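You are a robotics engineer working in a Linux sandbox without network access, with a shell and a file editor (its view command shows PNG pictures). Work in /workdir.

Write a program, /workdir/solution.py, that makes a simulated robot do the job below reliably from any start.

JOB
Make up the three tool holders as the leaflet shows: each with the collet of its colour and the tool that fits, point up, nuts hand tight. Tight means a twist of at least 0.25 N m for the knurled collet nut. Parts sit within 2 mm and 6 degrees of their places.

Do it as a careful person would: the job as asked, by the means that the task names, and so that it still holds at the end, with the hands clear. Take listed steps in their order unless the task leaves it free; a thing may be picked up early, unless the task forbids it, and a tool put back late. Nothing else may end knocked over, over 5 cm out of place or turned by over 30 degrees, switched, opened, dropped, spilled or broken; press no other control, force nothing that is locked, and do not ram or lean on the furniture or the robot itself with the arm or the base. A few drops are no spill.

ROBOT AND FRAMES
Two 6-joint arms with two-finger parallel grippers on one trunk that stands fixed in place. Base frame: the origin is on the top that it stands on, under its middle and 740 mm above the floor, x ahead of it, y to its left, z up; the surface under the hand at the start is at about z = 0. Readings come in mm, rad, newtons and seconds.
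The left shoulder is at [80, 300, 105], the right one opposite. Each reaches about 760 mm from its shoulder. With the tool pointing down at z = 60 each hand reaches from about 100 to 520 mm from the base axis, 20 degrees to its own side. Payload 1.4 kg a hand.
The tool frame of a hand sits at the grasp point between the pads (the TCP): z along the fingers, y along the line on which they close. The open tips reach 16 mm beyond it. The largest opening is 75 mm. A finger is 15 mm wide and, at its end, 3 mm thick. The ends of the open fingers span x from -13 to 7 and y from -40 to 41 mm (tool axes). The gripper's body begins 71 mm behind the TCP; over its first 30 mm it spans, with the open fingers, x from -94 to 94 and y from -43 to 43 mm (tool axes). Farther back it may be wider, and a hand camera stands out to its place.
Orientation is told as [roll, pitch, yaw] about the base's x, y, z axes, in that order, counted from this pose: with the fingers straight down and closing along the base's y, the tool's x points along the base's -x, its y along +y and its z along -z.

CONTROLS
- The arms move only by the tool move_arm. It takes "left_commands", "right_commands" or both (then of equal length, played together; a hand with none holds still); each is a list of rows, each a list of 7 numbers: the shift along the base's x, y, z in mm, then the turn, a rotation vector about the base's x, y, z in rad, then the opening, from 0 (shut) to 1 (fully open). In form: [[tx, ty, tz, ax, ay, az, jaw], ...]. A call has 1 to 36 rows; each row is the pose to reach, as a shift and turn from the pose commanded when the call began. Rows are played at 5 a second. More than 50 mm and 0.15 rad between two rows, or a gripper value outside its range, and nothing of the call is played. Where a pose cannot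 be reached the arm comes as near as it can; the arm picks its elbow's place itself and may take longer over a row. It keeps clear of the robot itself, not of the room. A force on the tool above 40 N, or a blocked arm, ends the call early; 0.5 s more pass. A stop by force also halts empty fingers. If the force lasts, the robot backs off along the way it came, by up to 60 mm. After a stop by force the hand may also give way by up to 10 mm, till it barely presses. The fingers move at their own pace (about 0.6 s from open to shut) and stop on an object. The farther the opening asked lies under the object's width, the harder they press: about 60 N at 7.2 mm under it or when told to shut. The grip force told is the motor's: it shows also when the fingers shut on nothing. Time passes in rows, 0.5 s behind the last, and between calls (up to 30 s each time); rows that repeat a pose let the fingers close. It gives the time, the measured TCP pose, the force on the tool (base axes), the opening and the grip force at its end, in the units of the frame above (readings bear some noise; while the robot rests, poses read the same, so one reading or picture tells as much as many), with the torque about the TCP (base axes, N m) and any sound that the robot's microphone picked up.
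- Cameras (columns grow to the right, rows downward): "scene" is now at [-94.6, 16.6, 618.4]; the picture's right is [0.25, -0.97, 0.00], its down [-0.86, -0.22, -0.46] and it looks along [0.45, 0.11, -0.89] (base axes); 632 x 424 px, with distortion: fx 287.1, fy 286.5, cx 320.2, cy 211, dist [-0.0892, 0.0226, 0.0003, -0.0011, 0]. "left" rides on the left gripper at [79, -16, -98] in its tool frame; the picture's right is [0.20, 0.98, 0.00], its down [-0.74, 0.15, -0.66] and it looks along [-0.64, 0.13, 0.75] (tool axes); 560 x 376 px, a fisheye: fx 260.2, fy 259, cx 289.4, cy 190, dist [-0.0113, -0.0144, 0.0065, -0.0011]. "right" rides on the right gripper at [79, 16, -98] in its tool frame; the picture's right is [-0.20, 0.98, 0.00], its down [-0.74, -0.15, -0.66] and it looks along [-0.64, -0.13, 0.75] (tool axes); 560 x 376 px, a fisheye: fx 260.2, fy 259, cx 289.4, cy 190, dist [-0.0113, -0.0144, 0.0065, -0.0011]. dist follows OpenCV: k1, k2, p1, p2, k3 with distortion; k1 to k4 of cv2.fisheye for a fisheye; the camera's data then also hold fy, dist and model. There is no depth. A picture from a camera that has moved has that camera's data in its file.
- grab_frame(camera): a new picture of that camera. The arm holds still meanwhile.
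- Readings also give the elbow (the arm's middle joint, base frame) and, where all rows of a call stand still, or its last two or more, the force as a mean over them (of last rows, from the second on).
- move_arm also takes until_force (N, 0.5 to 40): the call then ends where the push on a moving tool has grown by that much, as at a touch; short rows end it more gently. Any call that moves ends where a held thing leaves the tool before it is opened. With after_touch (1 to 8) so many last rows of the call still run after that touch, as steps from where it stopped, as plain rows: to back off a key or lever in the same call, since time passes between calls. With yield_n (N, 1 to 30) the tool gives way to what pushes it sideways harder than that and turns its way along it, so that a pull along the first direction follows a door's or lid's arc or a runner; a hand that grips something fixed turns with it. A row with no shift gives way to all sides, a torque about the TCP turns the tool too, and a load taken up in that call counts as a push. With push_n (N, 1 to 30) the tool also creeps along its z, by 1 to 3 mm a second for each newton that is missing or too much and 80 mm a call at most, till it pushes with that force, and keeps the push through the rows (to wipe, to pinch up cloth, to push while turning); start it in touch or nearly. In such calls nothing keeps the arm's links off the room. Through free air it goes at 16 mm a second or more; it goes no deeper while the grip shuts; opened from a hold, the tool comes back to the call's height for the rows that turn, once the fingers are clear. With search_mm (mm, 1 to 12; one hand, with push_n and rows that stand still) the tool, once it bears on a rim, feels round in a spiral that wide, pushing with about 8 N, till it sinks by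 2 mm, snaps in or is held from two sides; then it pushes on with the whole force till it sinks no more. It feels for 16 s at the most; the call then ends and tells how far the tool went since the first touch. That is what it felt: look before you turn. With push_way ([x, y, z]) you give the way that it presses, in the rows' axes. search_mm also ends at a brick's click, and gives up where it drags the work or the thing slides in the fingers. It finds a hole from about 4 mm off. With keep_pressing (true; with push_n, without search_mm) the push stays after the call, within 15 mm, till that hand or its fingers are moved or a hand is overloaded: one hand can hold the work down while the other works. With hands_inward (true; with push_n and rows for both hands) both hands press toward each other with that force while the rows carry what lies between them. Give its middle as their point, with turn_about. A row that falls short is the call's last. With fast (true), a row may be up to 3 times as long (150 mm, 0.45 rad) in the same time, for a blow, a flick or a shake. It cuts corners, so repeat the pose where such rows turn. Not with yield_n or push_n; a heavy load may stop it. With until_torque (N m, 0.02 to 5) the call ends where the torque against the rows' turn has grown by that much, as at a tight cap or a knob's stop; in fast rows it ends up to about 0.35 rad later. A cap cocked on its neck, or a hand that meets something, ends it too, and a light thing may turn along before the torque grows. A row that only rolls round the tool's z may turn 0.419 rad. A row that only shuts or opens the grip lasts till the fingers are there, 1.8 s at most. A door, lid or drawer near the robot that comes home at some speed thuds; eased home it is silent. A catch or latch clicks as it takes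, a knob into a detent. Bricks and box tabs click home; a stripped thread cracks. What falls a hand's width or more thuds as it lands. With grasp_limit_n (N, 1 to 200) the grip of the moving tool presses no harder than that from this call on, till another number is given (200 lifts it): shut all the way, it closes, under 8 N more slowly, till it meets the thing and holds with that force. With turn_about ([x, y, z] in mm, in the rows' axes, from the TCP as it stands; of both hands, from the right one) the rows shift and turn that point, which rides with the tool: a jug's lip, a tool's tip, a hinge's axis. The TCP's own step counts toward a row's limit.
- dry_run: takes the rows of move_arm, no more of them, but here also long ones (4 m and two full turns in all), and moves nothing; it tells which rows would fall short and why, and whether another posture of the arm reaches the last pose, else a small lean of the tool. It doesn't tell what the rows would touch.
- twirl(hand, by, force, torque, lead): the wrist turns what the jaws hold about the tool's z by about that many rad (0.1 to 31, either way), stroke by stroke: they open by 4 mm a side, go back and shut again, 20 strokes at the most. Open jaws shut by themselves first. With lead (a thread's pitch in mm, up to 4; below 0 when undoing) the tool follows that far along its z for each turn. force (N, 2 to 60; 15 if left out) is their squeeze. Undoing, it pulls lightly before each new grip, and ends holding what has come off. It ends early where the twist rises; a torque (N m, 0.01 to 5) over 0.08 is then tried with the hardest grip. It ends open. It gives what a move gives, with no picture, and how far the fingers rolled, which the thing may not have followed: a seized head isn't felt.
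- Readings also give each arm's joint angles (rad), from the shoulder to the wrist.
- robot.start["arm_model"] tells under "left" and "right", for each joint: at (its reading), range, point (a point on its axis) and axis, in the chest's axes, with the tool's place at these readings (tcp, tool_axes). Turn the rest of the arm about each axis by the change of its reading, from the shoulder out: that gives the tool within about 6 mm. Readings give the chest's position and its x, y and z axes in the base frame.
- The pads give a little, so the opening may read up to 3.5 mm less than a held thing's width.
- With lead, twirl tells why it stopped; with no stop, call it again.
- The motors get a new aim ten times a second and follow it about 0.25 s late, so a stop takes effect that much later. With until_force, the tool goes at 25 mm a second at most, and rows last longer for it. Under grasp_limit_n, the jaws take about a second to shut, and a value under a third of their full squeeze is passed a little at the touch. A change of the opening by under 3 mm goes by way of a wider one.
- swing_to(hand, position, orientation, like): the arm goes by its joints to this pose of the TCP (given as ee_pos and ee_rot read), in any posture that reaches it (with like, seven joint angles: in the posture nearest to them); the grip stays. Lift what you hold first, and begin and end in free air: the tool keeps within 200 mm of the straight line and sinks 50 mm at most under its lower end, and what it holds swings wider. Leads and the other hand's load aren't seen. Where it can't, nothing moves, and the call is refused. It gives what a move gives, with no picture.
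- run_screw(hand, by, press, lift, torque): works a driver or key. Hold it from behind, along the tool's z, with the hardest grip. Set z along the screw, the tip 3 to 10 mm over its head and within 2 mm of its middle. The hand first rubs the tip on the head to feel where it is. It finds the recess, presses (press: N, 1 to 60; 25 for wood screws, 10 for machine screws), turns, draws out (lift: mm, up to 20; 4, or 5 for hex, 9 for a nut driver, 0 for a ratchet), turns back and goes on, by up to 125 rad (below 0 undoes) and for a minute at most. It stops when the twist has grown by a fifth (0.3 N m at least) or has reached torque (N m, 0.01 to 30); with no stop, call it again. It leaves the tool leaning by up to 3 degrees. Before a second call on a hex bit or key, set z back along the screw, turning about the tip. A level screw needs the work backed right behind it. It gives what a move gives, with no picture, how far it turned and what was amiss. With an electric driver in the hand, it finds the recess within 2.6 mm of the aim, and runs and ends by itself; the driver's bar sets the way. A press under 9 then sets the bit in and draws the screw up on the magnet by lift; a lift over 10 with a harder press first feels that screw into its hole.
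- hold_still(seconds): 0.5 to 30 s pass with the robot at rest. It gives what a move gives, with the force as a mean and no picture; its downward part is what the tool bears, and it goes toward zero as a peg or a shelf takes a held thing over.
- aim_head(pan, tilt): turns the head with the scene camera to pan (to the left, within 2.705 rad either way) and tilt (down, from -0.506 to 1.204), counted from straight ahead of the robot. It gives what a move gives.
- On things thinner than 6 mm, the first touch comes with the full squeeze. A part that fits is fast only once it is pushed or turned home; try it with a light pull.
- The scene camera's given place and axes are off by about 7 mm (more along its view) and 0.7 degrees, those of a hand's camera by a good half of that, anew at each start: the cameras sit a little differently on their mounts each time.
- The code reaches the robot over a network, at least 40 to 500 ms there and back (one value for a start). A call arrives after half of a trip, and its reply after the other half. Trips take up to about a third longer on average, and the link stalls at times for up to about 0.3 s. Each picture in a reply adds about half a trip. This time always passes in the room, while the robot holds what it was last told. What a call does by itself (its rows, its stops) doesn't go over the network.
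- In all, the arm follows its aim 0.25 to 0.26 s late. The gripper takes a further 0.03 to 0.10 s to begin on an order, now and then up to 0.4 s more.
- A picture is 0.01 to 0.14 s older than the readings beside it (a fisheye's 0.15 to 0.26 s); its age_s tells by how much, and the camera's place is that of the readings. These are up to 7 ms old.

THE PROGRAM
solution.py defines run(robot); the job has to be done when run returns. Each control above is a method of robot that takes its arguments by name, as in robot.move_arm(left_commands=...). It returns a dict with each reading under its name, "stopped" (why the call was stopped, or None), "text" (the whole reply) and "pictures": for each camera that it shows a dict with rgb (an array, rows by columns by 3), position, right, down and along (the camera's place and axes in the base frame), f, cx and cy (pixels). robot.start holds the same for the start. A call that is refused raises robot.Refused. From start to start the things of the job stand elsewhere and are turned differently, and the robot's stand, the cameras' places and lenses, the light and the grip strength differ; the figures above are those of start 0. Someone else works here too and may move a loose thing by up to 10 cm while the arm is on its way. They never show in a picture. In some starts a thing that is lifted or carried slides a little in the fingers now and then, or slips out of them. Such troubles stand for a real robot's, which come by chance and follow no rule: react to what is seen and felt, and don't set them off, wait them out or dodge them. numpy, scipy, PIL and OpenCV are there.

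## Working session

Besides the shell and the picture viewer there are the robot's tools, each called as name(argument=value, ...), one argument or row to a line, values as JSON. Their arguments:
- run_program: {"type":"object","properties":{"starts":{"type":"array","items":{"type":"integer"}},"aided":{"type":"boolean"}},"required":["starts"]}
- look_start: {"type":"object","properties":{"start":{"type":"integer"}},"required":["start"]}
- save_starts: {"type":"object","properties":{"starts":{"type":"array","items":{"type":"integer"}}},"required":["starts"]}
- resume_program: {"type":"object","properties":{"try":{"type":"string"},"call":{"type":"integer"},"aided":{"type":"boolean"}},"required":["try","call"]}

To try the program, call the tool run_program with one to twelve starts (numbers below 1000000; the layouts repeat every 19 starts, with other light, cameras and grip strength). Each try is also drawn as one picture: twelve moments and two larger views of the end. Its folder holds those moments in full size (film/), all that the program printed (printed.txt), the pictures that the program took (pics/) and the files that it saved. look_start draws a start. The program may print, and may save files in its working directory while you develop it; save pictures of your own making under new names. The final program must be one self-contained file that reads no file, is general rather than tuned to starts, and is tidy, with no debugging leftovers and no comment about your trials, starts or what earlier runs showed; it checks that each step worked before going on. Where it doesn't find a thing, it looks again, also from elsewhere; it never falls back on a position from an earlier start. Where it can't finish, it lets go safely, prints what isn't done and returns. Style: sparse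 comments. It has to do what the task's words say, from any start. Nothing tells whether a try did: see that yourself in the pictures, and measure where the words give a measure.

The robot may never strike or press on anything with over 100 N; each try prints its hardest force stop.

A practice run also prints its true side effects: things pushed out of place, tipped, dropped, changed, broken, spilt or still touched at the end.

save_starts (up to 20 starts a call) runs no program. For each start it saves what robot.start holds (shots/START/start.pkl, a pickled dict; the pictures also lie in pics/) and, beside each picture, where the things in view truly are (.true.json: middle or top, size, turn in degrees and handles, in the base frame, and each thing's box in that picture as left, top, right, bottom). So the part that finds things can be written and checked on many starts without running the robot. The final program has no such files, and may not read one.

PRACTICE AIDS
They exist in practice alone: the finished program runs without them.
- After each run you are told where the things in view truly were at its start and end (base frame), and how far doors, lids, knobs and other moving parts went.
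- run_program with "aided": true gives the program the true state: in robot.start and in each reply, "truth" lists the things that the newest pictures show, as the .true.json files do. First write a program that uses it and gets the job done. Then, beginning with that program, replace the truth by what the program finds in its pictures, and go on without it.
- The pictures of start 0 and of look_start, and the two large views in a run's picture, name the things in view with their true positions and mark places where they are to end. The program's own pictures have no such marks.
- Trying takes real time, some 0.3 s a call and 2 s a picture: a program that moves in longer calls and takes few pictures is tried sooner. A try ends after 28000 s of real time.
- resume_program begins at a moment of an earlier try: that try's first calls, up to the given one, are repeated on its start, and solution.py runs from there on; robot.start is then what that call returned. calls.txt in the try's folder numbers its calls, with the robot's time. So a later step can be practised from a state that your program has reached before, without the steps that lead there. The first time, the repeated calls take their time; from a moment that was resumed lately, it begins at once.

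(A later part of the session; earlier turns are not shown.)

```bash
cd /workdir && ls -la . src dev && wc -l src/*.py dev/*.py && cat src/a_base.py src/b_vision.py
```

```text
.:
total 68
drwxr-xr-x 10 agent agent  4096 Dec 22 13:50 .
drwxr-xr-x 22 root  root   4096 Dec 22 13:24 ..
drwxr-xr-x  2 agent agent  4096 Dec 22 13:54 __pycache__
drwxr-xr-x  2 agent agent  4096 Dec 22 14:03 dev
drwxr-xr-x  2 agent agent  4096 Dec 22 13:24 pics
drwxr-xr-x  8 agent agent  4096 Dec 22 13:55 runs
drwxr-xr-x 21 agent agent  4096 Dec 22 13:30 shots
-rw-r--r--  1 agent agent 28274 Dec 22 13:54 solution.py
drwxr-xr-x  2 agent agent  4096 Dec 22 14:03 src
drwxr-xr-x  3 agent agent  4096 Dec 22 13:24 start0
drwxr-xr-x  2 agent agent  4096 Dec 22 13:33 v

dev:
total 60
drwxr-xr-x  2 agent agent 4096 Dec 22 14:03 .
drwxr-xr-x 10 agent agent 4096 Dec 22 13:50 ..
-rwxr-xr-x  1 agent agent  106 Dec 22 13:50 build.sh
-rw-r--r--  1 agent agent  990 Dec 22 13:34 cam.py
-rw-r--r--  1 agent agent 1171 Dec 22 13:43 common.py
-rw-r--r--  1 agent agent 1332 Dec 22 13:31 ex1.py
-rw-r--r--  1 agent agent 1855 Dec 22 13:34 ex2.py
-rw-r--r--  1 agent agent 1055 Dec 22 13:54 ex3.py
-rw-r--r--  1 agent agent 1512 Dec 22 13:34 ex_base.py
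-rw-r--r--  1 agent agent 1139 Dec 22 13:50 exlib.py
-rw-r--r--  1 agent agent 1276 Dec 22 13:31 kin.py
-rw-r--r--  1 agent agent 1519 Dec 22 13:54 logger.py
-rw-r--r--  1 agent agent 1029 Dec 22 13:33 mont.py
-rw-r--r--  1 agent agent  960 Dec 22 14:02 posed.py
-rw-r--r--  1 agent agent 1781 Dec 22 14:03 t_scene.py

src:
total 60
drwxr-xr-x  2 agent agent  4096 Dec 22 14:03 .
drwxr-xr-x 10 agent agent  4096 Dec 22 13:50 ..
-rw-r--r--  1 agent agent  2007 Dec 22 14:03 a_base.py
-rw-r--r--  1 agent agent 14480 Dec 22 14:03 b_vision.py
-rw-r--r--  1 agent agent  3996 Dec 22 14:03 c_models.py
-rw-r--r--  1 agent agent  6148 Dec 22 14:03 d_chain.py
-rw-r--r--  1 agent agent  3951 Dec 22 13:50 e_arm.py
-rw-r--r--  1 agent agent 14093 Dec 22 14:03 f_scene.py
   83 src/a_base.py
  317 src/b_vision.py
   79 src/c_models.py
  115 src/d_chain.py
   87 src/e_arm.py
  268 src/f_scene.py
   19 dev/cam.py
   20 dev/common.py
   29 dev/ex1.py
   32 dev/ex2.py
   18 dev/ex3.py
   32 dev/ex_base.py
   24 dev/exlib.py
   29 dev/kin.py
   27 dev/logger.py
   23 dev/mont.py
   16 dev/posed.py
   25 dev/t_scene.py
 1243 total
"""Makes up three collet holders: collets first, then tools, then nuts, hand tight."""
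from functools import cache, cached_property
from itertools import combinations, permutations

import cv2
import numpy as np
from scipy.spatial.transform import Rotation

UP = np.array([0., 0., 1.])
DOWN = np.diag([-1., 1., -1.])
HANDS = ('left', 'right')
COLOURS = ('red', 'yellow', 'blue')


def unit(v):
    v = np.asarray(v, float)
    return v / (np.linalg.norm(v, axis=-1, keepdims=True) + 1e-12)


def norm(v):
    return np.linalg.norm(v, axis=-1)


def rot(v):
    return cv2.Rodrigues(np.array(v, float))[0]


def rotvec(R):
    return Rotation.from_matrix(R).as_rotvec()


def angle(a, b):
    return float(np.arccos(np.clip(unit(a) @ unit(b), -1, 1)))


def swing(a, b):
    """Rotation vector that takes direction a to direction b."""
    return unit(np.cross(a, b)) * angle(a, b)


def wrap(a):
    return (a + np.pi) % (2 * np.pi) - np.pi


def heading(a):
    return np.array([np.cos(a), np.sin(a), 0.])


class Pose:
    def __init__(self, p=(0, 0, 0), R=np.eye(3)):
        self.p, self.R = np.array(p, float), np.array(R, float)

    def __call__(self, X):
        return np.asarray(X, float) @ self.R.T + self.p

    def __matmul__(self, other):
        return Pose(self(other.p), self.R @ other.R)

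    @property
    def z(self):
        return self.R[:, 2]

    def inv(self):
        return Pose(-self.p @ self.R, self.R.T)

    def local(self, X):
        return (np.asarray(X, float) - self.p) @ self.R

    def moved(self, shift=(0, 0, 0), turn=(0, 0, 0), about=None):
        R = rot(turn)
        about = self.p if about is None else about
        return Pose(about + R @ (self.p - about) + shift, R @ self.R)

    def to(self, other):
        return other.p - self.p, rotvec(other.R @ self.R.T)


def axis_pose(p, axis):
    axis = unit(axis)
    side = unit(np.cross(axis, (1, 0, 0) if abs(axis[0]) < .8 else (0, 1, 0)))
    return Pose(p, np.array([np.cross(side, axis), side, axis]).T)


class Picture:
    """A camera frame with its lens; `given` is the camera pose that came with it."""

    def __init__(self, data):
        self.rgb = np.asarray(data['rgb'], np.float32)
        u, _, vt = np.linalg.svd(np.array([data['right'], data['down'], data['along']], float).T)
        self.given = self.pose = Pose(data['position'], u @ vt)
        self.f = np.array([data['f'], data.get('fy', data['f'])])
        self.c = np.array([data['cx'], data['cy']])
        self.k = np.r_[data.get('dist', ()), np.zeros(5)]
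        self.fisheye = data.get('model') == 'fisheye'
        h, w = self.rgb.shape[:2]
        self.free = np.zeros((h, w), np.uint8)
        self.free[2:-2, 2:-2] = 1
        if self.fisheye:
            v, u = np.mgrid[:h, :w]
            self.free[np.hypot(u - self.c[0], v - self.c[1]) > 1.05 * self.f[0]] = 0
        self.tone = np.sqrt(self.rgb + 6)

    def lens(self, X):
        k = self.k
        if self.fisheye:
            r = np.hypot(X[..., 0], X[..., 1]) + 1e-9
            t = np.arctan2(r, X[..., 2])
            s = np.minimum(t, 1.5) ** 2
            d = t * (1 + s * (k[0] + s * (k[1] + s * (k[2] + s * k[3]))))
            return X[..., :2] * (d / r)[..., None] * self.f + self.c
        z = np.maximum(X[..., 2], 1.)
        x, y = X[..., 0] / z, X[..., 1] / z
        s = np.minimum(x * x + y * y, 4.)
        g = 1 + s * (k[0] + s * (k[1] + s * k[4]))
        return np.stack([x * g + 2 * k[2] * x * y + k[3] * (s + 2 * x * x),
                         y * g + 2 * k[3] * x * y + k[2] * (s + 2 * y * y)], -1) * self.f + self.c

    def project(self, X):
        return self.lens(self.pose.local(X))

    def rays(self, uv):
        """Directions in the camera's own axes."""
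        uv = np.asarray(uv, float)
        m = (uv - self.c) / self.f
        for _ in range(8):
            if self.fisheye:
                t = norm(m)[..., None]
                X = np.concatenate([unit(m) * np.sin(t), np.cos(t)], -1)
            else:
                X = np.concatenate([m, np.ones_like(m[..., :1])], -1)
            m = m + (uv - self.lens(100 * X)) / self.f
        return unit(X)

    def on_plane(self, uv, z):
        d = self.rays(uv) @ self.pose.R.T
        return self.pose.p + d * ((z - self.pose.p[2]) / np.minimum(d[..., 2:], -1e-3))

    def shows(self, uv):
        return sample(self.free, uv, cv2.INTER_NEAREST) > 0

    @cached_property
    def tints(self):
        """Maps from 0 to 1 of the colours that matter, all measured against the bench top."""
        uv = self.project(grid(self.pose.p + (350 * np.eye(3)[0] if not self.fisheye else 0), 300, 12))
        log = np.log(self.rgb + 8)
        bench = sample(log, uv)[self.shows(uv)]
        log = log - np.median(bench if len(bench) > 50 else log[self.free > 0], 0)
        light, warm, cool = log.mean(2), log[..., 0] - log[..., 1], log[..., 2] - log[..., 1]
        dull = ramp(warm, .55, .42) * ramp(np.abs(cool), .3, .2)
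        return dict(red=ramp(warm, .45, .7) * ramp(cool, -.35, -.2),
                    yellow=ramp(cool, -.22, -.42) * ramp(warm, .1, .2) * ramp(warm, .9, .7),
                    blue=ramp(cool, .26, .38) * ramp(warm, .12, 0),
                    pale=ramp(light + 2 * warm, .35, .65) * ramp(light, -.1, .1) * dull,
                    dark=ramp(3 * (warm + cool) - .8 * light, .42, .68) * ramp(light, .3, .15) * dull,
                    bench=ramp(np.abs(warm) + np.abs(cool), .16, .08) * ramp(np.abs(light + .15), .75, .55))


def ramp(x, zero, one):
    return np.clip((x - zero) / (one - zero), 0, 1)


def grid(centre, half, step):
    x, y = (np.arange(-h, h + 1e-6, step) for h in np.broadcast_to(half, 2))
    return np.stack(np.meshgrid(x + centre[0], y + centre[1], [0.]), -1)[:, :, 0]


def fill(mask, uv, value=1):
    hull = cv2.convexHull(np.round(8 * np.clip(uv.reshape(-1, 2), -3000, 3000)).astype(np.int32))
    return cv2.fillConvexPoly(mask, hull, value, shift=3)


def grown(mask, by):
    return cv2.dilate(mask.astype(np.uint8), cv2.getStructuringElement(cv2.MORPH_ELLIPSE, (2 * by + 1,) * 2)) > 0


def sample(image, uv, how=cv2.INTER_LINEAR):
    uv = np.asarray(uv)
    flat = np.clip(uv.reshape(-1, 2), -9, 9000).astype(np.float32)
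    n = len(flat)
    grid = np.zeros((n // 512 + 1, 512, 2), np.float32)
    grid.reshape(-1, 2)[:n] = flat
    out = cv2.remap(image, grid, None, how, borderMode=cv2.BORDER_REPLICATE)
    return out.reshape(-1, *image.shape[2:])[:n].reshape(uv.shape[:-1] + image.shape[2:])


class Edges:
    """Points on a model's edges, with their tangents and the number of the edge."""

    def __init__(self, X, T, tag=0):
        self.X = np.asarray(X, float).reshape(-1, 3)
        self.T = np.broadcast_to(T, self.X.shape)
        self.tag = np.broadcast_to(tag, len(self.X))

    def __len__(self):
        return len(self.X)

    def __getitem__(self, keep):
        return Edges(self.X[keep], self.T[keep], self.tag[keep])

    def placed(self, pose):
        return Edges(pose(self.X), self.T @ pose.R.T, self.tag)

    @staticmethod
    def join(parts):
        parts = [Edges([], UP), *parts]
        return Edges(*(np.concatenate([getattr(e, a) for e in parts]) for a in ('X', 'T', 'tag')))

    @staticmethod
    def line(a, b, step, tag=0):
        a, b = np.array(a, float), np.array(b, float)
        n = max(1, int(norm(b - a) / step))
        return Edges(a + (b - a) * (np.arange(n)[:, None] + .5) / n, unit(b - a), tag)

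    @staticmethod
    def circle(centre, r, step, tag=0):
        t = np.linspace(0, 2 * np.pi, max(8, int(2 * np.pi * r / step)), endpoint=False)
        c, s = np.cos(t), np.sin(t)
        return Edges(np.c_[r * c, r * s, 0 * t] + centre, np.c_[-s, c, 0 * t], tag)


class Lathe:
    """A turned part: its (radius, height) profile, and the circles and flanks that show as edges."""

    def __init__(self, profile, circles, flanks):
        self.profile, self.circles, self.flanks = np.array(profile, float), circles, flanks
        self.radius, self.height = self.profile.max(0)
        pairs = np.c_[self.profile[:-1], self.profile[1:]]
        self.cones = pairs[pairs[:, 3] > pairs[:, 1]]

    def edges(self, pose, eye, pixels=2.5):
        e = pose.local(eye)
        step = pixels * norm(e - UP * self.height / 2) / 260
        parts = [Edges.circle(UP * z, r, step, i) for i, (r, z) in enumerate(self.circles)]
        for i, (r0, z0, r1, z1) in enumerate(self.flanks, len(parts)):
            c = (r0 - (r1 - r0) / (z1 - z0) * (z0 - e[2])) / (norm(e[:2]) + 1e-6)
            for side in (-1, 1) if abs(c) < 1 else ():
                out = heading(np.arctan2(e[1], e[0]) + side * np.arccos(c))
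                parts.append(Edges.line(*[r0 * out + z0 * UP, r1 * out + z1 * UP][::side], step, i))
        edges = Edges.join(parts).placed(pose)
        return edges[~self.hides(pose, eye, edges.X)]

    def hides(self, pose, eye, X, grow=-.35):
        X = pose.local(X)
        D = pose.local(eye) - X
        r0, z0, r1, z1 = self.cones.T[:, :, None]
        slope = (r1 - r0) / (z1 - z0)
        dz = np.where(np.abs(D[:, 2]) < 1e-6, 1e-6, D[:, 2])
        ta, tb = (z0 - grow - X[:, 2]) / dz, (z1 + grow - X[:, 2]) / dz
        lo, hi = np.maximum(np.minimum(ta, tb), 0), np.minimum(np.maximum(ta, tb), 1)
        r, dr = r0 + slope * (X[:, 2] - z0) + grow, slope * dz
        a = (D[:, :2] ** 2).sum(1) - dr ** 2
        b = (D[:, :2] * X[:, :2]).sum(1) - r * dr
        c = (X[:, :2] ** 2).sum(1) - r ** 2
        nearest = np.clip(-b / np.maximum(a, 1e-9), lo, hi)
        depth = np.min([(a * t + 2 * b) * t + c for t in (lo, hi, nearest)], 0)
        return ((lo < hi) & (depth < 0)).any(0)

    def distance(self, pose, X):
        X = pose.local(X)
        r0, z0, r1, z1 = self.cones.T[:, :, None]
        out, over = norm(X[:, :2]) - np.maximum(r0, r1), np.maximum(z0 - X[:, 2], X[:, 2] - z1)
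        return (np.hypot(np.maximum(out, 0), np.maximum(over, 0)) + np.minimum(np.maximum(out, over), 0)).min(0)

    def pieces(self, above=-1):
        """Convex pieces, each as a cloud of points."""
        ring = Edges.circle(0 * UP, 1, .35).X
        return [np.r_[ring * r0 + UP * z0, ring * r1 + UP * z1] for r0, z0, r1, z1 in self.cones if z0 >= above]


class Prism:
    """A convex (x, z) section, counter-clockwise, drawn out to both sides along y."""

    def __init__(self, section, half, faces, holes=()):
        self.section, self.half, self.faces, self.holes = np.array(section, float), half, faces, holes
        run = unit(np.roll(self.section, -1, 0) - self.section)
        self.normals = np.r_[np.c_[run[:, 1], 0 * run[:, 0], -run[:, 0]], [(0, 1, 0), (0, -1, 0)]]
        self.offsets = np.r_[(self.normals[:-2, ::2] * self.section).sum(1), half, half]
        self.radius, self.height = np.hypot(half, np.abs(self.section[:, 0]).max()), self.section[:, 1].max()

    def edges(self, pose, eye):
        step = norm(eye - pose.p) / 90
        (x0, z0), (x1, z1) = self.section[list(self.faces)]
        face = [(x0, -self.half, z0), (x0, self.half, z0), (x1, self.half, z1), (x1, -self.half, z1)]
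        parts = [Edges.line(face[i], face[i - 1], step, i) for i in range(4)]
        parts += [Edges.circle((0, y, self.height), r, .7 * step, 4) for y, r in self.holes]
        return Edges.join(parts).placed(pose)

    def hides(self, pose, eye, X, grow=-.35):
        start = pose.local(X) @ self.normals.T - self.offsets - grow
        rate = pose.local(eye) @ self.normals.T - self.offsets - grow - start
        t = -start / np.where(np.abs(rate) < 1e-9, 1e-9, rate)
        return np.where(rate < 0, t, 0).max(1).clip(0) < np.where(rate >= 0, t, 1).min(1).clip(None, 1)

    def distance(self, pose, X):
        d = pose.local(X) @ self.normals.T - self.offsets
        a, b = d[:, :-2].max(1), d[:, -2:].max(1)
        return np.hypot(np.maximum(a, 0), np.maximum(b, 0)) + np.minimum(np.maximum(a, b), 0)

    def pieces(self):
        cuts = np.linspace(-self.half, self.half, 7)
        return [np.array([(x, y, z) for x, z in self.section for y in pair]) for pair in zip(cuts, cuts[1:])]


def box(width, length, height, holes=()):
    x = width / 2
    return Prism([(-x, 0), (x, 0), (x, height), (-x, height)], length / 2, (2, 3), holes)


def screen(pic, edges):
    """Pixels and normals of edges that are given in the camera's axes."""
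    uv = pic.lens(edges.X)
    t = unit(pic.lens(edges.X + .2 * edges.T) - uv)
    return uv, np.c_[t[:, 1], -t[:, 0]]


def contrast(pic, uv, normal, offsets):
    """Change of tone across an edge at each offset along its normal."""
    along = np.c_[-normal[:, 1], normal[:, 0]]
    at = uv[:, None] + normal[:, None] * offsets[None, :, None]
    total = 0
    for side in (-.7, .7):
        base = at + side * along[:, None]
        total = total + sample(pic.tone, base + .6 * normal[:, None]) - sample(pic.tone, base - .6 * normal[:, None])
    return total / 2


def strength(change):
    grey = change @ np.float32([.3, .55, .15])
    return np.sqrt(grey ** 2 + .7 * ((change - grey[..., None]) ** 2).sum(-1))


def snap(pic, uv, normal, reach):
    """Offset of the likeliest image edge along each normal, and the trust in it."""
    offsets = np.arange(-int(2 * reach) - 1, int(2 * reach) + 2) * .5
    s = strength(contrast(pic, uv, normal, offsets))
    peak = (s[:, 1:-1] >= s[:, :-2]) & (s[:, 1:-1] > s[:, 2:])
    merit = peak * np.minimum(s[:, 1:-1], 1.5 + .2 * s[:, 1:-1]) * np.exp(-(offsets[1:-1] / reach) ** 2)
    i, j = np.arange(len(uv)), merit.argmax(1) + 1
    a, b, c = s[i, j - 1], s[i, j], s[i, j + 1]
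    found = offsets[j] + np.clip(.25 * (c - a) / np.maximum(2 * b - a - c, 1e-6), -.25, .25)
    return found, np.clip((b - .15) / .6, 0, 1) * peak.any(1)


class Fit:
    """Slides a model onto a picture's edges.

    `place(x)` gives the model's pose in the camera's axes for parameters x that are scaled to
    a prior of 0 +- 1; `outline(x)` gives its visible edges in the model's own axes.
    """

    def __init__(self, pic, place, outline, x, reaches=(5, 4, 3, 2, 1.5, 1.5)):
        self.x = x = np.array(x, float)
        self.score, self.count, self.info = 0., 0, np.zeros((len(x), len(x)))
        self.edges, self.hits = Edges.join([]), np.zeros(0)
        for reach in reaches:
            edges = outline(x)
            uv, normal = screen(pic, edges.placed(place(x)))
            keep = pic.shows(uv)
            if keep.sum() < 12:
                return
            edges, uv, normal = edges[keep], uv[keep], normal[keep]
            miss, trust = snap(pic, uv, normal, reach)
            J = np.array([((pic.lens(place(x + d)(edges.X)) - uv) * normal).sum(1)
                          for d in 1e-3 * np.eye(len(x))]).T / 1e-3
            step = np.zeros(len(x))
            for spread in (reach, reach / 2, reach / 3.5, reach / 3.5):
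                w = trust / (1 + ((miss - J @ step) / spread) ** 2) ** 2
                self.info = J.T @ (J * w[:, None])
                step = np.linalg.solve(self.info + np.eye(len(x)), J.T @ (w * miss) - x)
            self.x = x = x + step
        self.edges, self.miss, self.trust = edges, miss - J @ step, trust
        self.hits = trust * np.exp(-(self.miss / .8) ** 2)
        self.score, self.count = self.hits.mean(), self.hits.sum()

    def share(self, *tags):
        """The score of some of the edges alone."""
        chosen = np.isin(self.edges.tag, tags)
        return self.hits[chosen].sum() / (chosen.sum() + 1)


def best_shift(pic, edges, reach):
    """Turn of the camera that lays the edges (in its axes) best on the picture."""
    uv, normal = screen(pic, edges)
    keep = np.flatnonzero(pic.shows(uv))
    keep = keep[::len(keep) // 250 + 1]
    if len(keep) < 12:
        return np.zeros(3)
    tone = cv2.GaussianBlur(pic.tone, (0, 0), 1.3)
    gx, gy = (cv2.Sobel(tone, cv2.CV_32F, *d) / 4 * pic.free[..., None] for d in ((1, 0), (0, 1)))
    steps = np.arange(-reach, reach + 1e-6, .009)
    turns = np.stack(np.meshgrid(steps, steps, steps[len(steps) // 2 % 2::2]), -1).reshape(-1, 3)
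    turns = turns[norm(turns) <= 1.1 * reach]
    X, n = edges.X[keep], normal[keep].astype(np.float32)
    J = np.array([pic.lens(X @ rot(d)) - uv[keep] for d in 1e-3 * np.eye(3)]) / 1e-3
    at = uv[keep] + np.tensordot(turns, J, 1)
    sx, sy = sample(gx, at), sample(gy, at)
    across, along = strength(sx * n[:, :1] + sy * n[:, 1:]), strength(sy * n[:, :1] - sx * n[:, 1:])
    return turns[np.clip(across - 1.5 * along, 0, .8).sum(1).argmax()]
```

```bash
cd /workdir && cat src/c_models.py src/d_chain.py src/e_arm.py
```

```text
HOLDER = Lathe([(28.7, 12), (28.7, 43), (23, 45), (23, 49.5), (19, 53), (19, 55), (23, 58.7), (23, 63.7),
                (15.8, 63.7), (15.8, 99), (15, 100.1)],
               [(15, 100.1), (12.4, 100.1), (15.8, 86.8), (15.8, 76.9), (15.8, 63.7), (23, 63.7), (23, 58.7),
                (23, 49.5), (28.7, 43), (28.7, 12)],
               [(15.8, 64, 15.8, 99), (28.7, 13, 28.7, 42)])
NUT = Lathe([(20.8, 0), (20.8, 17.7), (18.6, 22)], [(20.8, 1.2), (21, 17.7), (18.6, 22), (10.1, 22), (16.3, 0)],
            [(20.7, 1, 20.7, 17)])
SHANKS = dict(red=(4., 66.), yellow=(5., 74.), blue=(6., 83.))
COLLETS = {c: Lathe([(9.3, 0), (12.1, 23), (12.8, 24.5), (12.8, 30), (10.4, 30), (10.4, 34)],
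                    [(9.3, .8), (12.7, 25.8), (12.9, 30), (10.4, 33.8), (r + .4, 34)],
                    [(12.8, 25, 12.8, 30), (9.7, 1, 12.1, 23)])
           for c, (r, _) in SHANKS.items()}
TOOLS = {c: Lathe([(r, 0), (r, h)], [(r, 0), (r, h)], [(r, 1, r, h / 2), (r, h / 2, r, h - 1)])
         for c, (r, h) in SHANKS.items()}
PLATE = box(80, 320, 12)
LUG = box(16, 18, 42)
COLLET_BLOCK = box(55.5, 169.5, 18, [(y, 12) for y in (-56, 0, 56)])
TOOL_BLOCK = box(55.5, 169.5, 26)
TOOL_SLOTS = [np.array([0., y, 4.]) for y in (-56, 0, 56)]
LEAFLET = Prism([(0, 0), (193, 0), (141, 265)], 210, (0, 2))
POST = Lathe([(58, 0), (58, 15), (42, 15), (42, 70), (30, 70), (30, 620)], [], [])
ARM_FOOT = Lathe([(52, 0), (52, 150)], [], [])
ARM_PLATE = box(84, 204, 3)
# Sections of a finger in the tool frame: z, near x, far x, inner y, outer y.
FINGER = np.array([(16, 7.2, -4.7, 0, 2.8), (-9.7, 7.1, -26.1, .7, 7.4), (-20, 7.4, -36.1, 1.6, 11.2),
                   (-35, 7.4, -48.3, 2.2, 17.5), (-48, 6.8, -62, 3, 23.4), (-55, 6.8, -75, 3, 24),
                   (-68, 6.8, -75, 3, 24)])


def finger_corners(gap):
    z, near, far, inner, outer = FINGER.T
    return np.array([np.stack([np.c_[x, side * (y + gap / 2), z] for x, y in
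                               ((near, inner), (near, outer), (far, outer), (far, inner))], 1) for side in (-1, 1)])


def gripper_mask(pic, mount, gap):
    mask = np.zeros_like(pic.free)
    for uv in pic.lens(mount.local(finger_corners(gap))):
        for i in range(len(uv) - 1):
            fill(mask, uv[i:i + 2])
    for y in np.linspace(-1, .75, 8) * (gap / 2 + 26):
        body = [(x, y + dy, z) for x in (8, -95) for dy in (0, gap / 8 + 7) for z in (-59, -130)]
        fill(mask, pic.lens(mount.local(body)))
    return mask


def finger_edges(pic, mount, gap):
    parts = []
    for c in finger_corners(gap):
        parts += [Edges.line(c[i, j], c[i + 1, j], 1.5) for j, n in ((0, 1), (1, 4), (3, 2)) for i in range(n)]
        parts += [Edges.line(c[0, 0], c[0, 3], 1), Edges.line(c[0, 0], c[0, 1], .4)[2:-2]]
    edges = Edges.join(parts)
    uv, normal = screen(pic, edges.placed(mount.inv()))
    mask = gripper_mask(pic, mount, gap)
    return edges[sample(mask, uv + 2 * normal, cv2.INTER_NEAREST) != sample(mask, uv - 2 * normal, cv2.INTER_NEAREST)]


def holder_poses(fixture):
    return [fixture @ Pose((0, y, 0)) for y in (100, 0, -100)]


def fixture_edges(fixture, eye):
    step = norm(eye - fixture.p) / 80
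    corners = np.array([(1, 1, 1), (-1, 1, 1), (-1, -1, 1), (1, -1, 1)])
    plate = corners * (39.6, 158.8, 12)
    parts = [Edges.line(plate[i], plate[i - 1], step, 20) for i in range(4)]
    parts += [Edges.circle(c, 5.9, .7 * step, 21) for c in corners * (26.9, 146.9, 12.4)]
    parts = [Edges.join(parts).placed(fixture)]
    label = [Edges.line(UP * 18.5 - 28.9 * heading(a), UP * 36.9 - 28.9 * heading(a), .7 * step, 22)
             for a in (-.58, .58)]
    label += [e[e.X[:, 0] < -24.5] for e in (Edges.circle(UP * z, 28.9, .7 * step, 22) for z in (18.5, 36.9))]
    for pose in holder_poses(fixture):
        parts += [HOLDER.edges(pose, eye, 3), Edges.join(label).placed(pose)]
    edges = Edges.join(parts)
    for pose in holder_poses(fixture):
        edges = edges[~HOLDER.hides(pose, eye, edges.X)]
    return edges


@cache
def hand_balls(gap, camera_y):
    balls = []
    for z in (14.5, 8, 1, -7, -16, -26, -37, -48, -60):
        near, far, inner, outer = (np.interp(-z, -FINGER[:, 0], FINGER[:, i]) for i in (1, 2, 3, 4))
        r = (outer - inner) / 2
        for x in np.linspace(near - r, far + r, int((near - far) / (r + 4)) + 1):
            balls += [(x, side * (gap / 2 + inner + r), z, 1.25 * r) for side in (-1, 1)]
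    wide = max(gap / 2 + 10, 30)
    balls += [(x, y, -82, 25) for x in (-10, -33, -56, -78) for y in np.linspace(-wide, wide, 5)]
    balls += [(-44, 0, -125, 42), (-84, 0, -166, 46), (80, camera_y, -100, 24)]
    balls += [(x, camera_y, z, 14) for x, z in ((55, -113), (35, -122), (15, -131))]
    return np.array(balls, float)


class Chain:
    """An arm's geometry, and a running estimate of how the real hand differs from its readings.

    Joints: yaw, shoulder, elbow, wrist pitch, wrist side, roll.
    Errors: six joint zeros, shift and tilt of the base, sag of four joints, the camera's mount.
    """

    SPREAD = np.r_[np.radians([1, 1, 1, 3, 3, 3]), 14, 14, 8, np.radians([.3, .6, .2, .2, .25, .2]),
                   3, 3, 3, np.radians([.35] * 3)]
    PLAY = np.radians([.15, .06, .06, .1, .12, .15])

    def __init__(self, model, chest):
        used = [0, 1, 3, 4, 5, 6]
        point, axis = np.array(model['point'])[used] + chest, np.array(model['axis'])[used]
        tool = Pose(np.array(model['tcp']) + chest, Rotation.from_matrix(np.array(model['tool_axes']).T).as_matrix())
        wrist = point[5] + axis[5] * ((point[4] - point[5]) @ axis[5])
        self.base = np.r_[point[0, :2], point[1, 2]]
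        self.wrist = tool.local(wrist)
        self.links = norm(np.diff([self.base, *point[1:4], wrist], axis=0))
        out = unit((wrist - self.base) * (1, 1, 0))
        sign = np.sign((axis * [UP, *[np.cross(UP, out)] * 3, out, -tool.z]).sum(1))
        spans = np.array(model['range'])[used] - np.array(model['at'])[used, None]
        self.limits = np.sort(self.joints(tool)[:, None] + sign[:, None] * spans)
        self.error = np.zeros(21)
        self.error[13:15] = np.radians([.5, .3])
        self.info = np.diag(self.SPREAD ** -2.)
        self.given_mount = None

    def joints(self, pose):
        offset, upper, fore, hand = self.links
        w = pose(self.wrist) - self.base
        yaw = np.arctan2(w[1], w[0])
        R = rot(-yaw * UP) @ pose.R @ DOWN
        pitch, side, roll = np.arctan2(R[0, 2], R[2, 2]), -np.arcsin(np.clip(R[1, 2], -1, 1)), np.arctan2(*R[1, :2])
        r, z = np.hypot(w[0], w[1]) - offset + hand * np.sin(pitch), w[2] + hand * np.cos(pitch)
        elbow = np.arccos(np.clip((r * r + z * z - upper ** 2 - fore ** 2) / (2 * upper * fore), -1, 1))
        shoulder = np.arctan2(r, z) - np.arctan2(fore * np.sin(elbow), upper + fore * np.cos(elbow))
        return np.array([yaw, shoulder, elbow, pitch + np.pi / 2 - shoulder - elbow, side, roll])

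    def skeleton(self, q):
        """Shoulder, elbow, wrist pitch joint and wrist centre."""
        lean = np.array([np.pi / 2, q[1], q[1] + q[2], q[1] + q[2] + q[3] + np.pi / 2])
        steps = self.links[:, None] * (np.sin(lean)[:, None] * heading(q[0]) + np.cos(lean)[:, None] * UP)
        return self.base + np.cumsum(steps, 0)

    def pose(self, q):
        R = rot(q[0] * UP) @ rot((0, q[1] + q[2] + q[3] - np.pi / 2, 0)) @ rot((q[4], 0, 0)) @ rot(q[5] * UP) @ DOWN
        return Pose(self.skeleton(q)[3] - R @ self.wrist, R)

    def bias(self, q, error):
        weight = self.pose(q)((-35, 0, -100))
        arms = weight - self.skeleton(q)
        levers = np.r_[arms[:3] @ heading(q[0]), -arms[3] @ heading(q[0] + np.pi / 2)] / 100
        return error[:6] + np.r_[0, error[11:15] * (levers - (3, 2.5, 0, 0)), 0]

    def footing(self, error):
        return Pose().moved(error[6:9], (*error[9:11], 0), self.base)

    def mount(self, error=None):
        error = self.error if error is None else error
        return self.given_mount.moved(error[15:18], error[18:21])

    def real(self, q, error=None):
        error = self.error if error is None else error
        return self.footing(error) @ self.pose(q + self.bias(q, error))

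    def solve(self, real):
        """Motor angles that bring the real hand to a pose."""
        q = self.joints(self.footing(self.error).inv() @ real)
        return q - self.bias(q - self.error[:6], self.error)

    def slack(self, q):
        """How far the joints stay from their ends, and the elbow from being stretched."""
        return min((q - self.limits[:, 0]).min(), (self.limits[:, 1] - q).min(), (q[2] - .3) / 2)

    def body(self, q, gap):
        """Balls that cover the hand and the arm, with a margin that grows away from the fingertips."""
        balls = hand_balls(round(gap), 16 * -np.sign(self.base[1]))
        joints = self.footing(self.error)(self.skeleton(q))
        links = np.concatenate([np.linspace(joints[i], joints[i + 1], n)[1:] for i, n in enumerate((7, 7, 3))])[1:]
        return np.r_[self.real(q)(balls[:, :3]), links], np.r_[balls[:, 3], np.full(len(links), 50)]

    def learn(self, residual, covariance):
        before, weight = self.error, np.linalg.inv(covariance)
        for _ in range(2):
            r = residual(self.error)
            J = np.array([(residual(self.error + d) - r) for d in np.diag(1e-3 * self.SPREAD)]).T / (1e-3 * self.SPREAD)
            info = self.info + J.T @ weight @ J
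            self.error = self.error - np.linalg.solve(info, J.T @ weight @ r + self.info @ (self.error - before))
        self.info = info

    def camera_doubt(self, q):
        """Covariances of the camera's pose: from play in the joints, and from the errors' estimate."""
        camera = self.real(q) @ self.mount()
        play = np.array([np.r_[camera.to(self.real(q + d) @ self.mount())] for d in np.diag(self.PLAY)])
        J = np.array([np.r_[camera.to(self.real(q, self.error + d) @ self.mount(self.error + d))]
                      for d in np.diag(1e-3 * self.SPREAD)]).T / (1e-3 * self.SPREAD)
        return play.T @ play + np.diag([.4] * 3 + [.0015] * 3) ** 2, J @ np.linalg.solve(self.info, J.T)


class Trouble(Exception):
    """A step did not work out and has to be tried again."""


class Arm(Chain):
    """Moves one hand. `aim` is the pose last commanded, in the terms of the readings."""

    OPENING = 75.

    def __init__(self, robot, name):
        start = robot.start
        super().__init__(start['arm_model'][name], np.array(start['chest position']))
        self.robot, self.name = robot, name
        self.note(start)
        self.aim, self.jaw = self.reading, 1.
        self.held = None

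    def note(self, reply):
        self.reply = reply
        get = lambda key: np.array(reply[f'{self.name}_{key}'], float)
        self.reading = Pose(get('ee_pos'), Rotation.from_euler('xyz', get('ee_rot')).as_matrix() @ DOWN)
        self.q = self.joints(self.reading)
        self.gap, self.force, self.torque = float(get('finger_gap')), get('wrist_force'), get('ft_torque')

    @property
    def tool(self):
        return self.real(self.q)

    @property
    def goal(self):
        return self.real(self.joints(self.aim))

    def play(self, path, gap=None, **options):
        """Runs through motor angles, one set a row; tells why it stopped early, if it did."""
        if gap is not None:
            self.jaw = float(np.clip(gap / self.OPENING, 0, 1))
        for i in range(0, len(path), 36):
            poses = [self.pose(q) for q in path[i:i + 36]]
            rows = [np.r_[(*self.aim.to(p), self.jaw)].tolist() for p in poses]
            self.note(self.robot.move_arm(**{self.name + '_commands': rows}, **options))
            stopped = self.reply['stopped'] or ('out of reach' if 'out of reach' in self.reply['text'] else None)
            self.aim = self.reading if stopped or 'push_n' in options else poses[-1]
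            if stopped:
                return stopped

    def between(self, a, b, step):
        """Rows from motor angles a to b that move the hand by at most `step` mm each."""
        poses = [self.pose(q) for q in np.linspace(a, b, 9)]
        moves = [p.to(n) for p, n in zip(poses, poses[1:])]
        count = int(8 * max(max(norm(shift) / step, norm(turn) / .13) for shift, turn in moves)) + 1
        return list(np.linspace(a, b, count + 1)[1:])

    def straight(self, start, end, step):
        shift, turn = start.to(end)
        count = int(max(norm(shift) / step, norm(turn) / .12)) + 1
        return [self.solve(start.moved(shift * i / count, turn * i / count)) for i in range(1, count + 1)]

    def grip(self, gap, **options):
        self.play([self.joints(self.aim)] * 2, gap, **options)

    def picture(self):
        pic = Picture(self.robot.grab_frame(camera=self.name)['pictures'][self.name])
        if self.given_mount is None:
            self.given_mount = self.reading.inv() @ pic.given
        self.q = self.joints(pic.given @ self.given_mount.inv())
        if self.held is None:
            self.find_mount(pic)
        pic.free[grown(gripper_mask(pic, self.mount(), self.gap), 3)] = 0
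        pic.pose = self.tool @ self.mount()
        return pic

    def find_mount(self, pic):
        """Reads the camera's place on the hand from where the fingers show."""
        known = np.linalg.inv(self.info)[16, 16] < .5 ** 2
        start, scale = self.error[15:], self.SPREAD[15:]
        mount = lambda x: self.given_mount.moved(*(start + x * scale).reshape(2, 3))
        edges = finger_edges(pic, self.mount(), self.gap)
        fits = [Fit(pic, lambda x: mount(x).inv(), lambda x: edges, np.r_[a, b, a, 0, 0, 0],
                    (3, 2, 1.5) if known else (9, 7, 5, 4, 3, 2, 1.5))
                for a in ((0,) if known else (-1, 0, 1)) for b in ((0,) if known else (-1.5, 0, 1.5))]
        fit = max(fits, key=lambda f: f.score)
        self.mount_fit = fit
        if fit.score > .6:
            covariance = np.linalg.inv(fit.info / 2 + .01 * np.eye(6)) + .1 ** 2 * np.eye(6)
            self.learn(lambda error: (error[15:] - start) / scale - fit.x, covariance)
```

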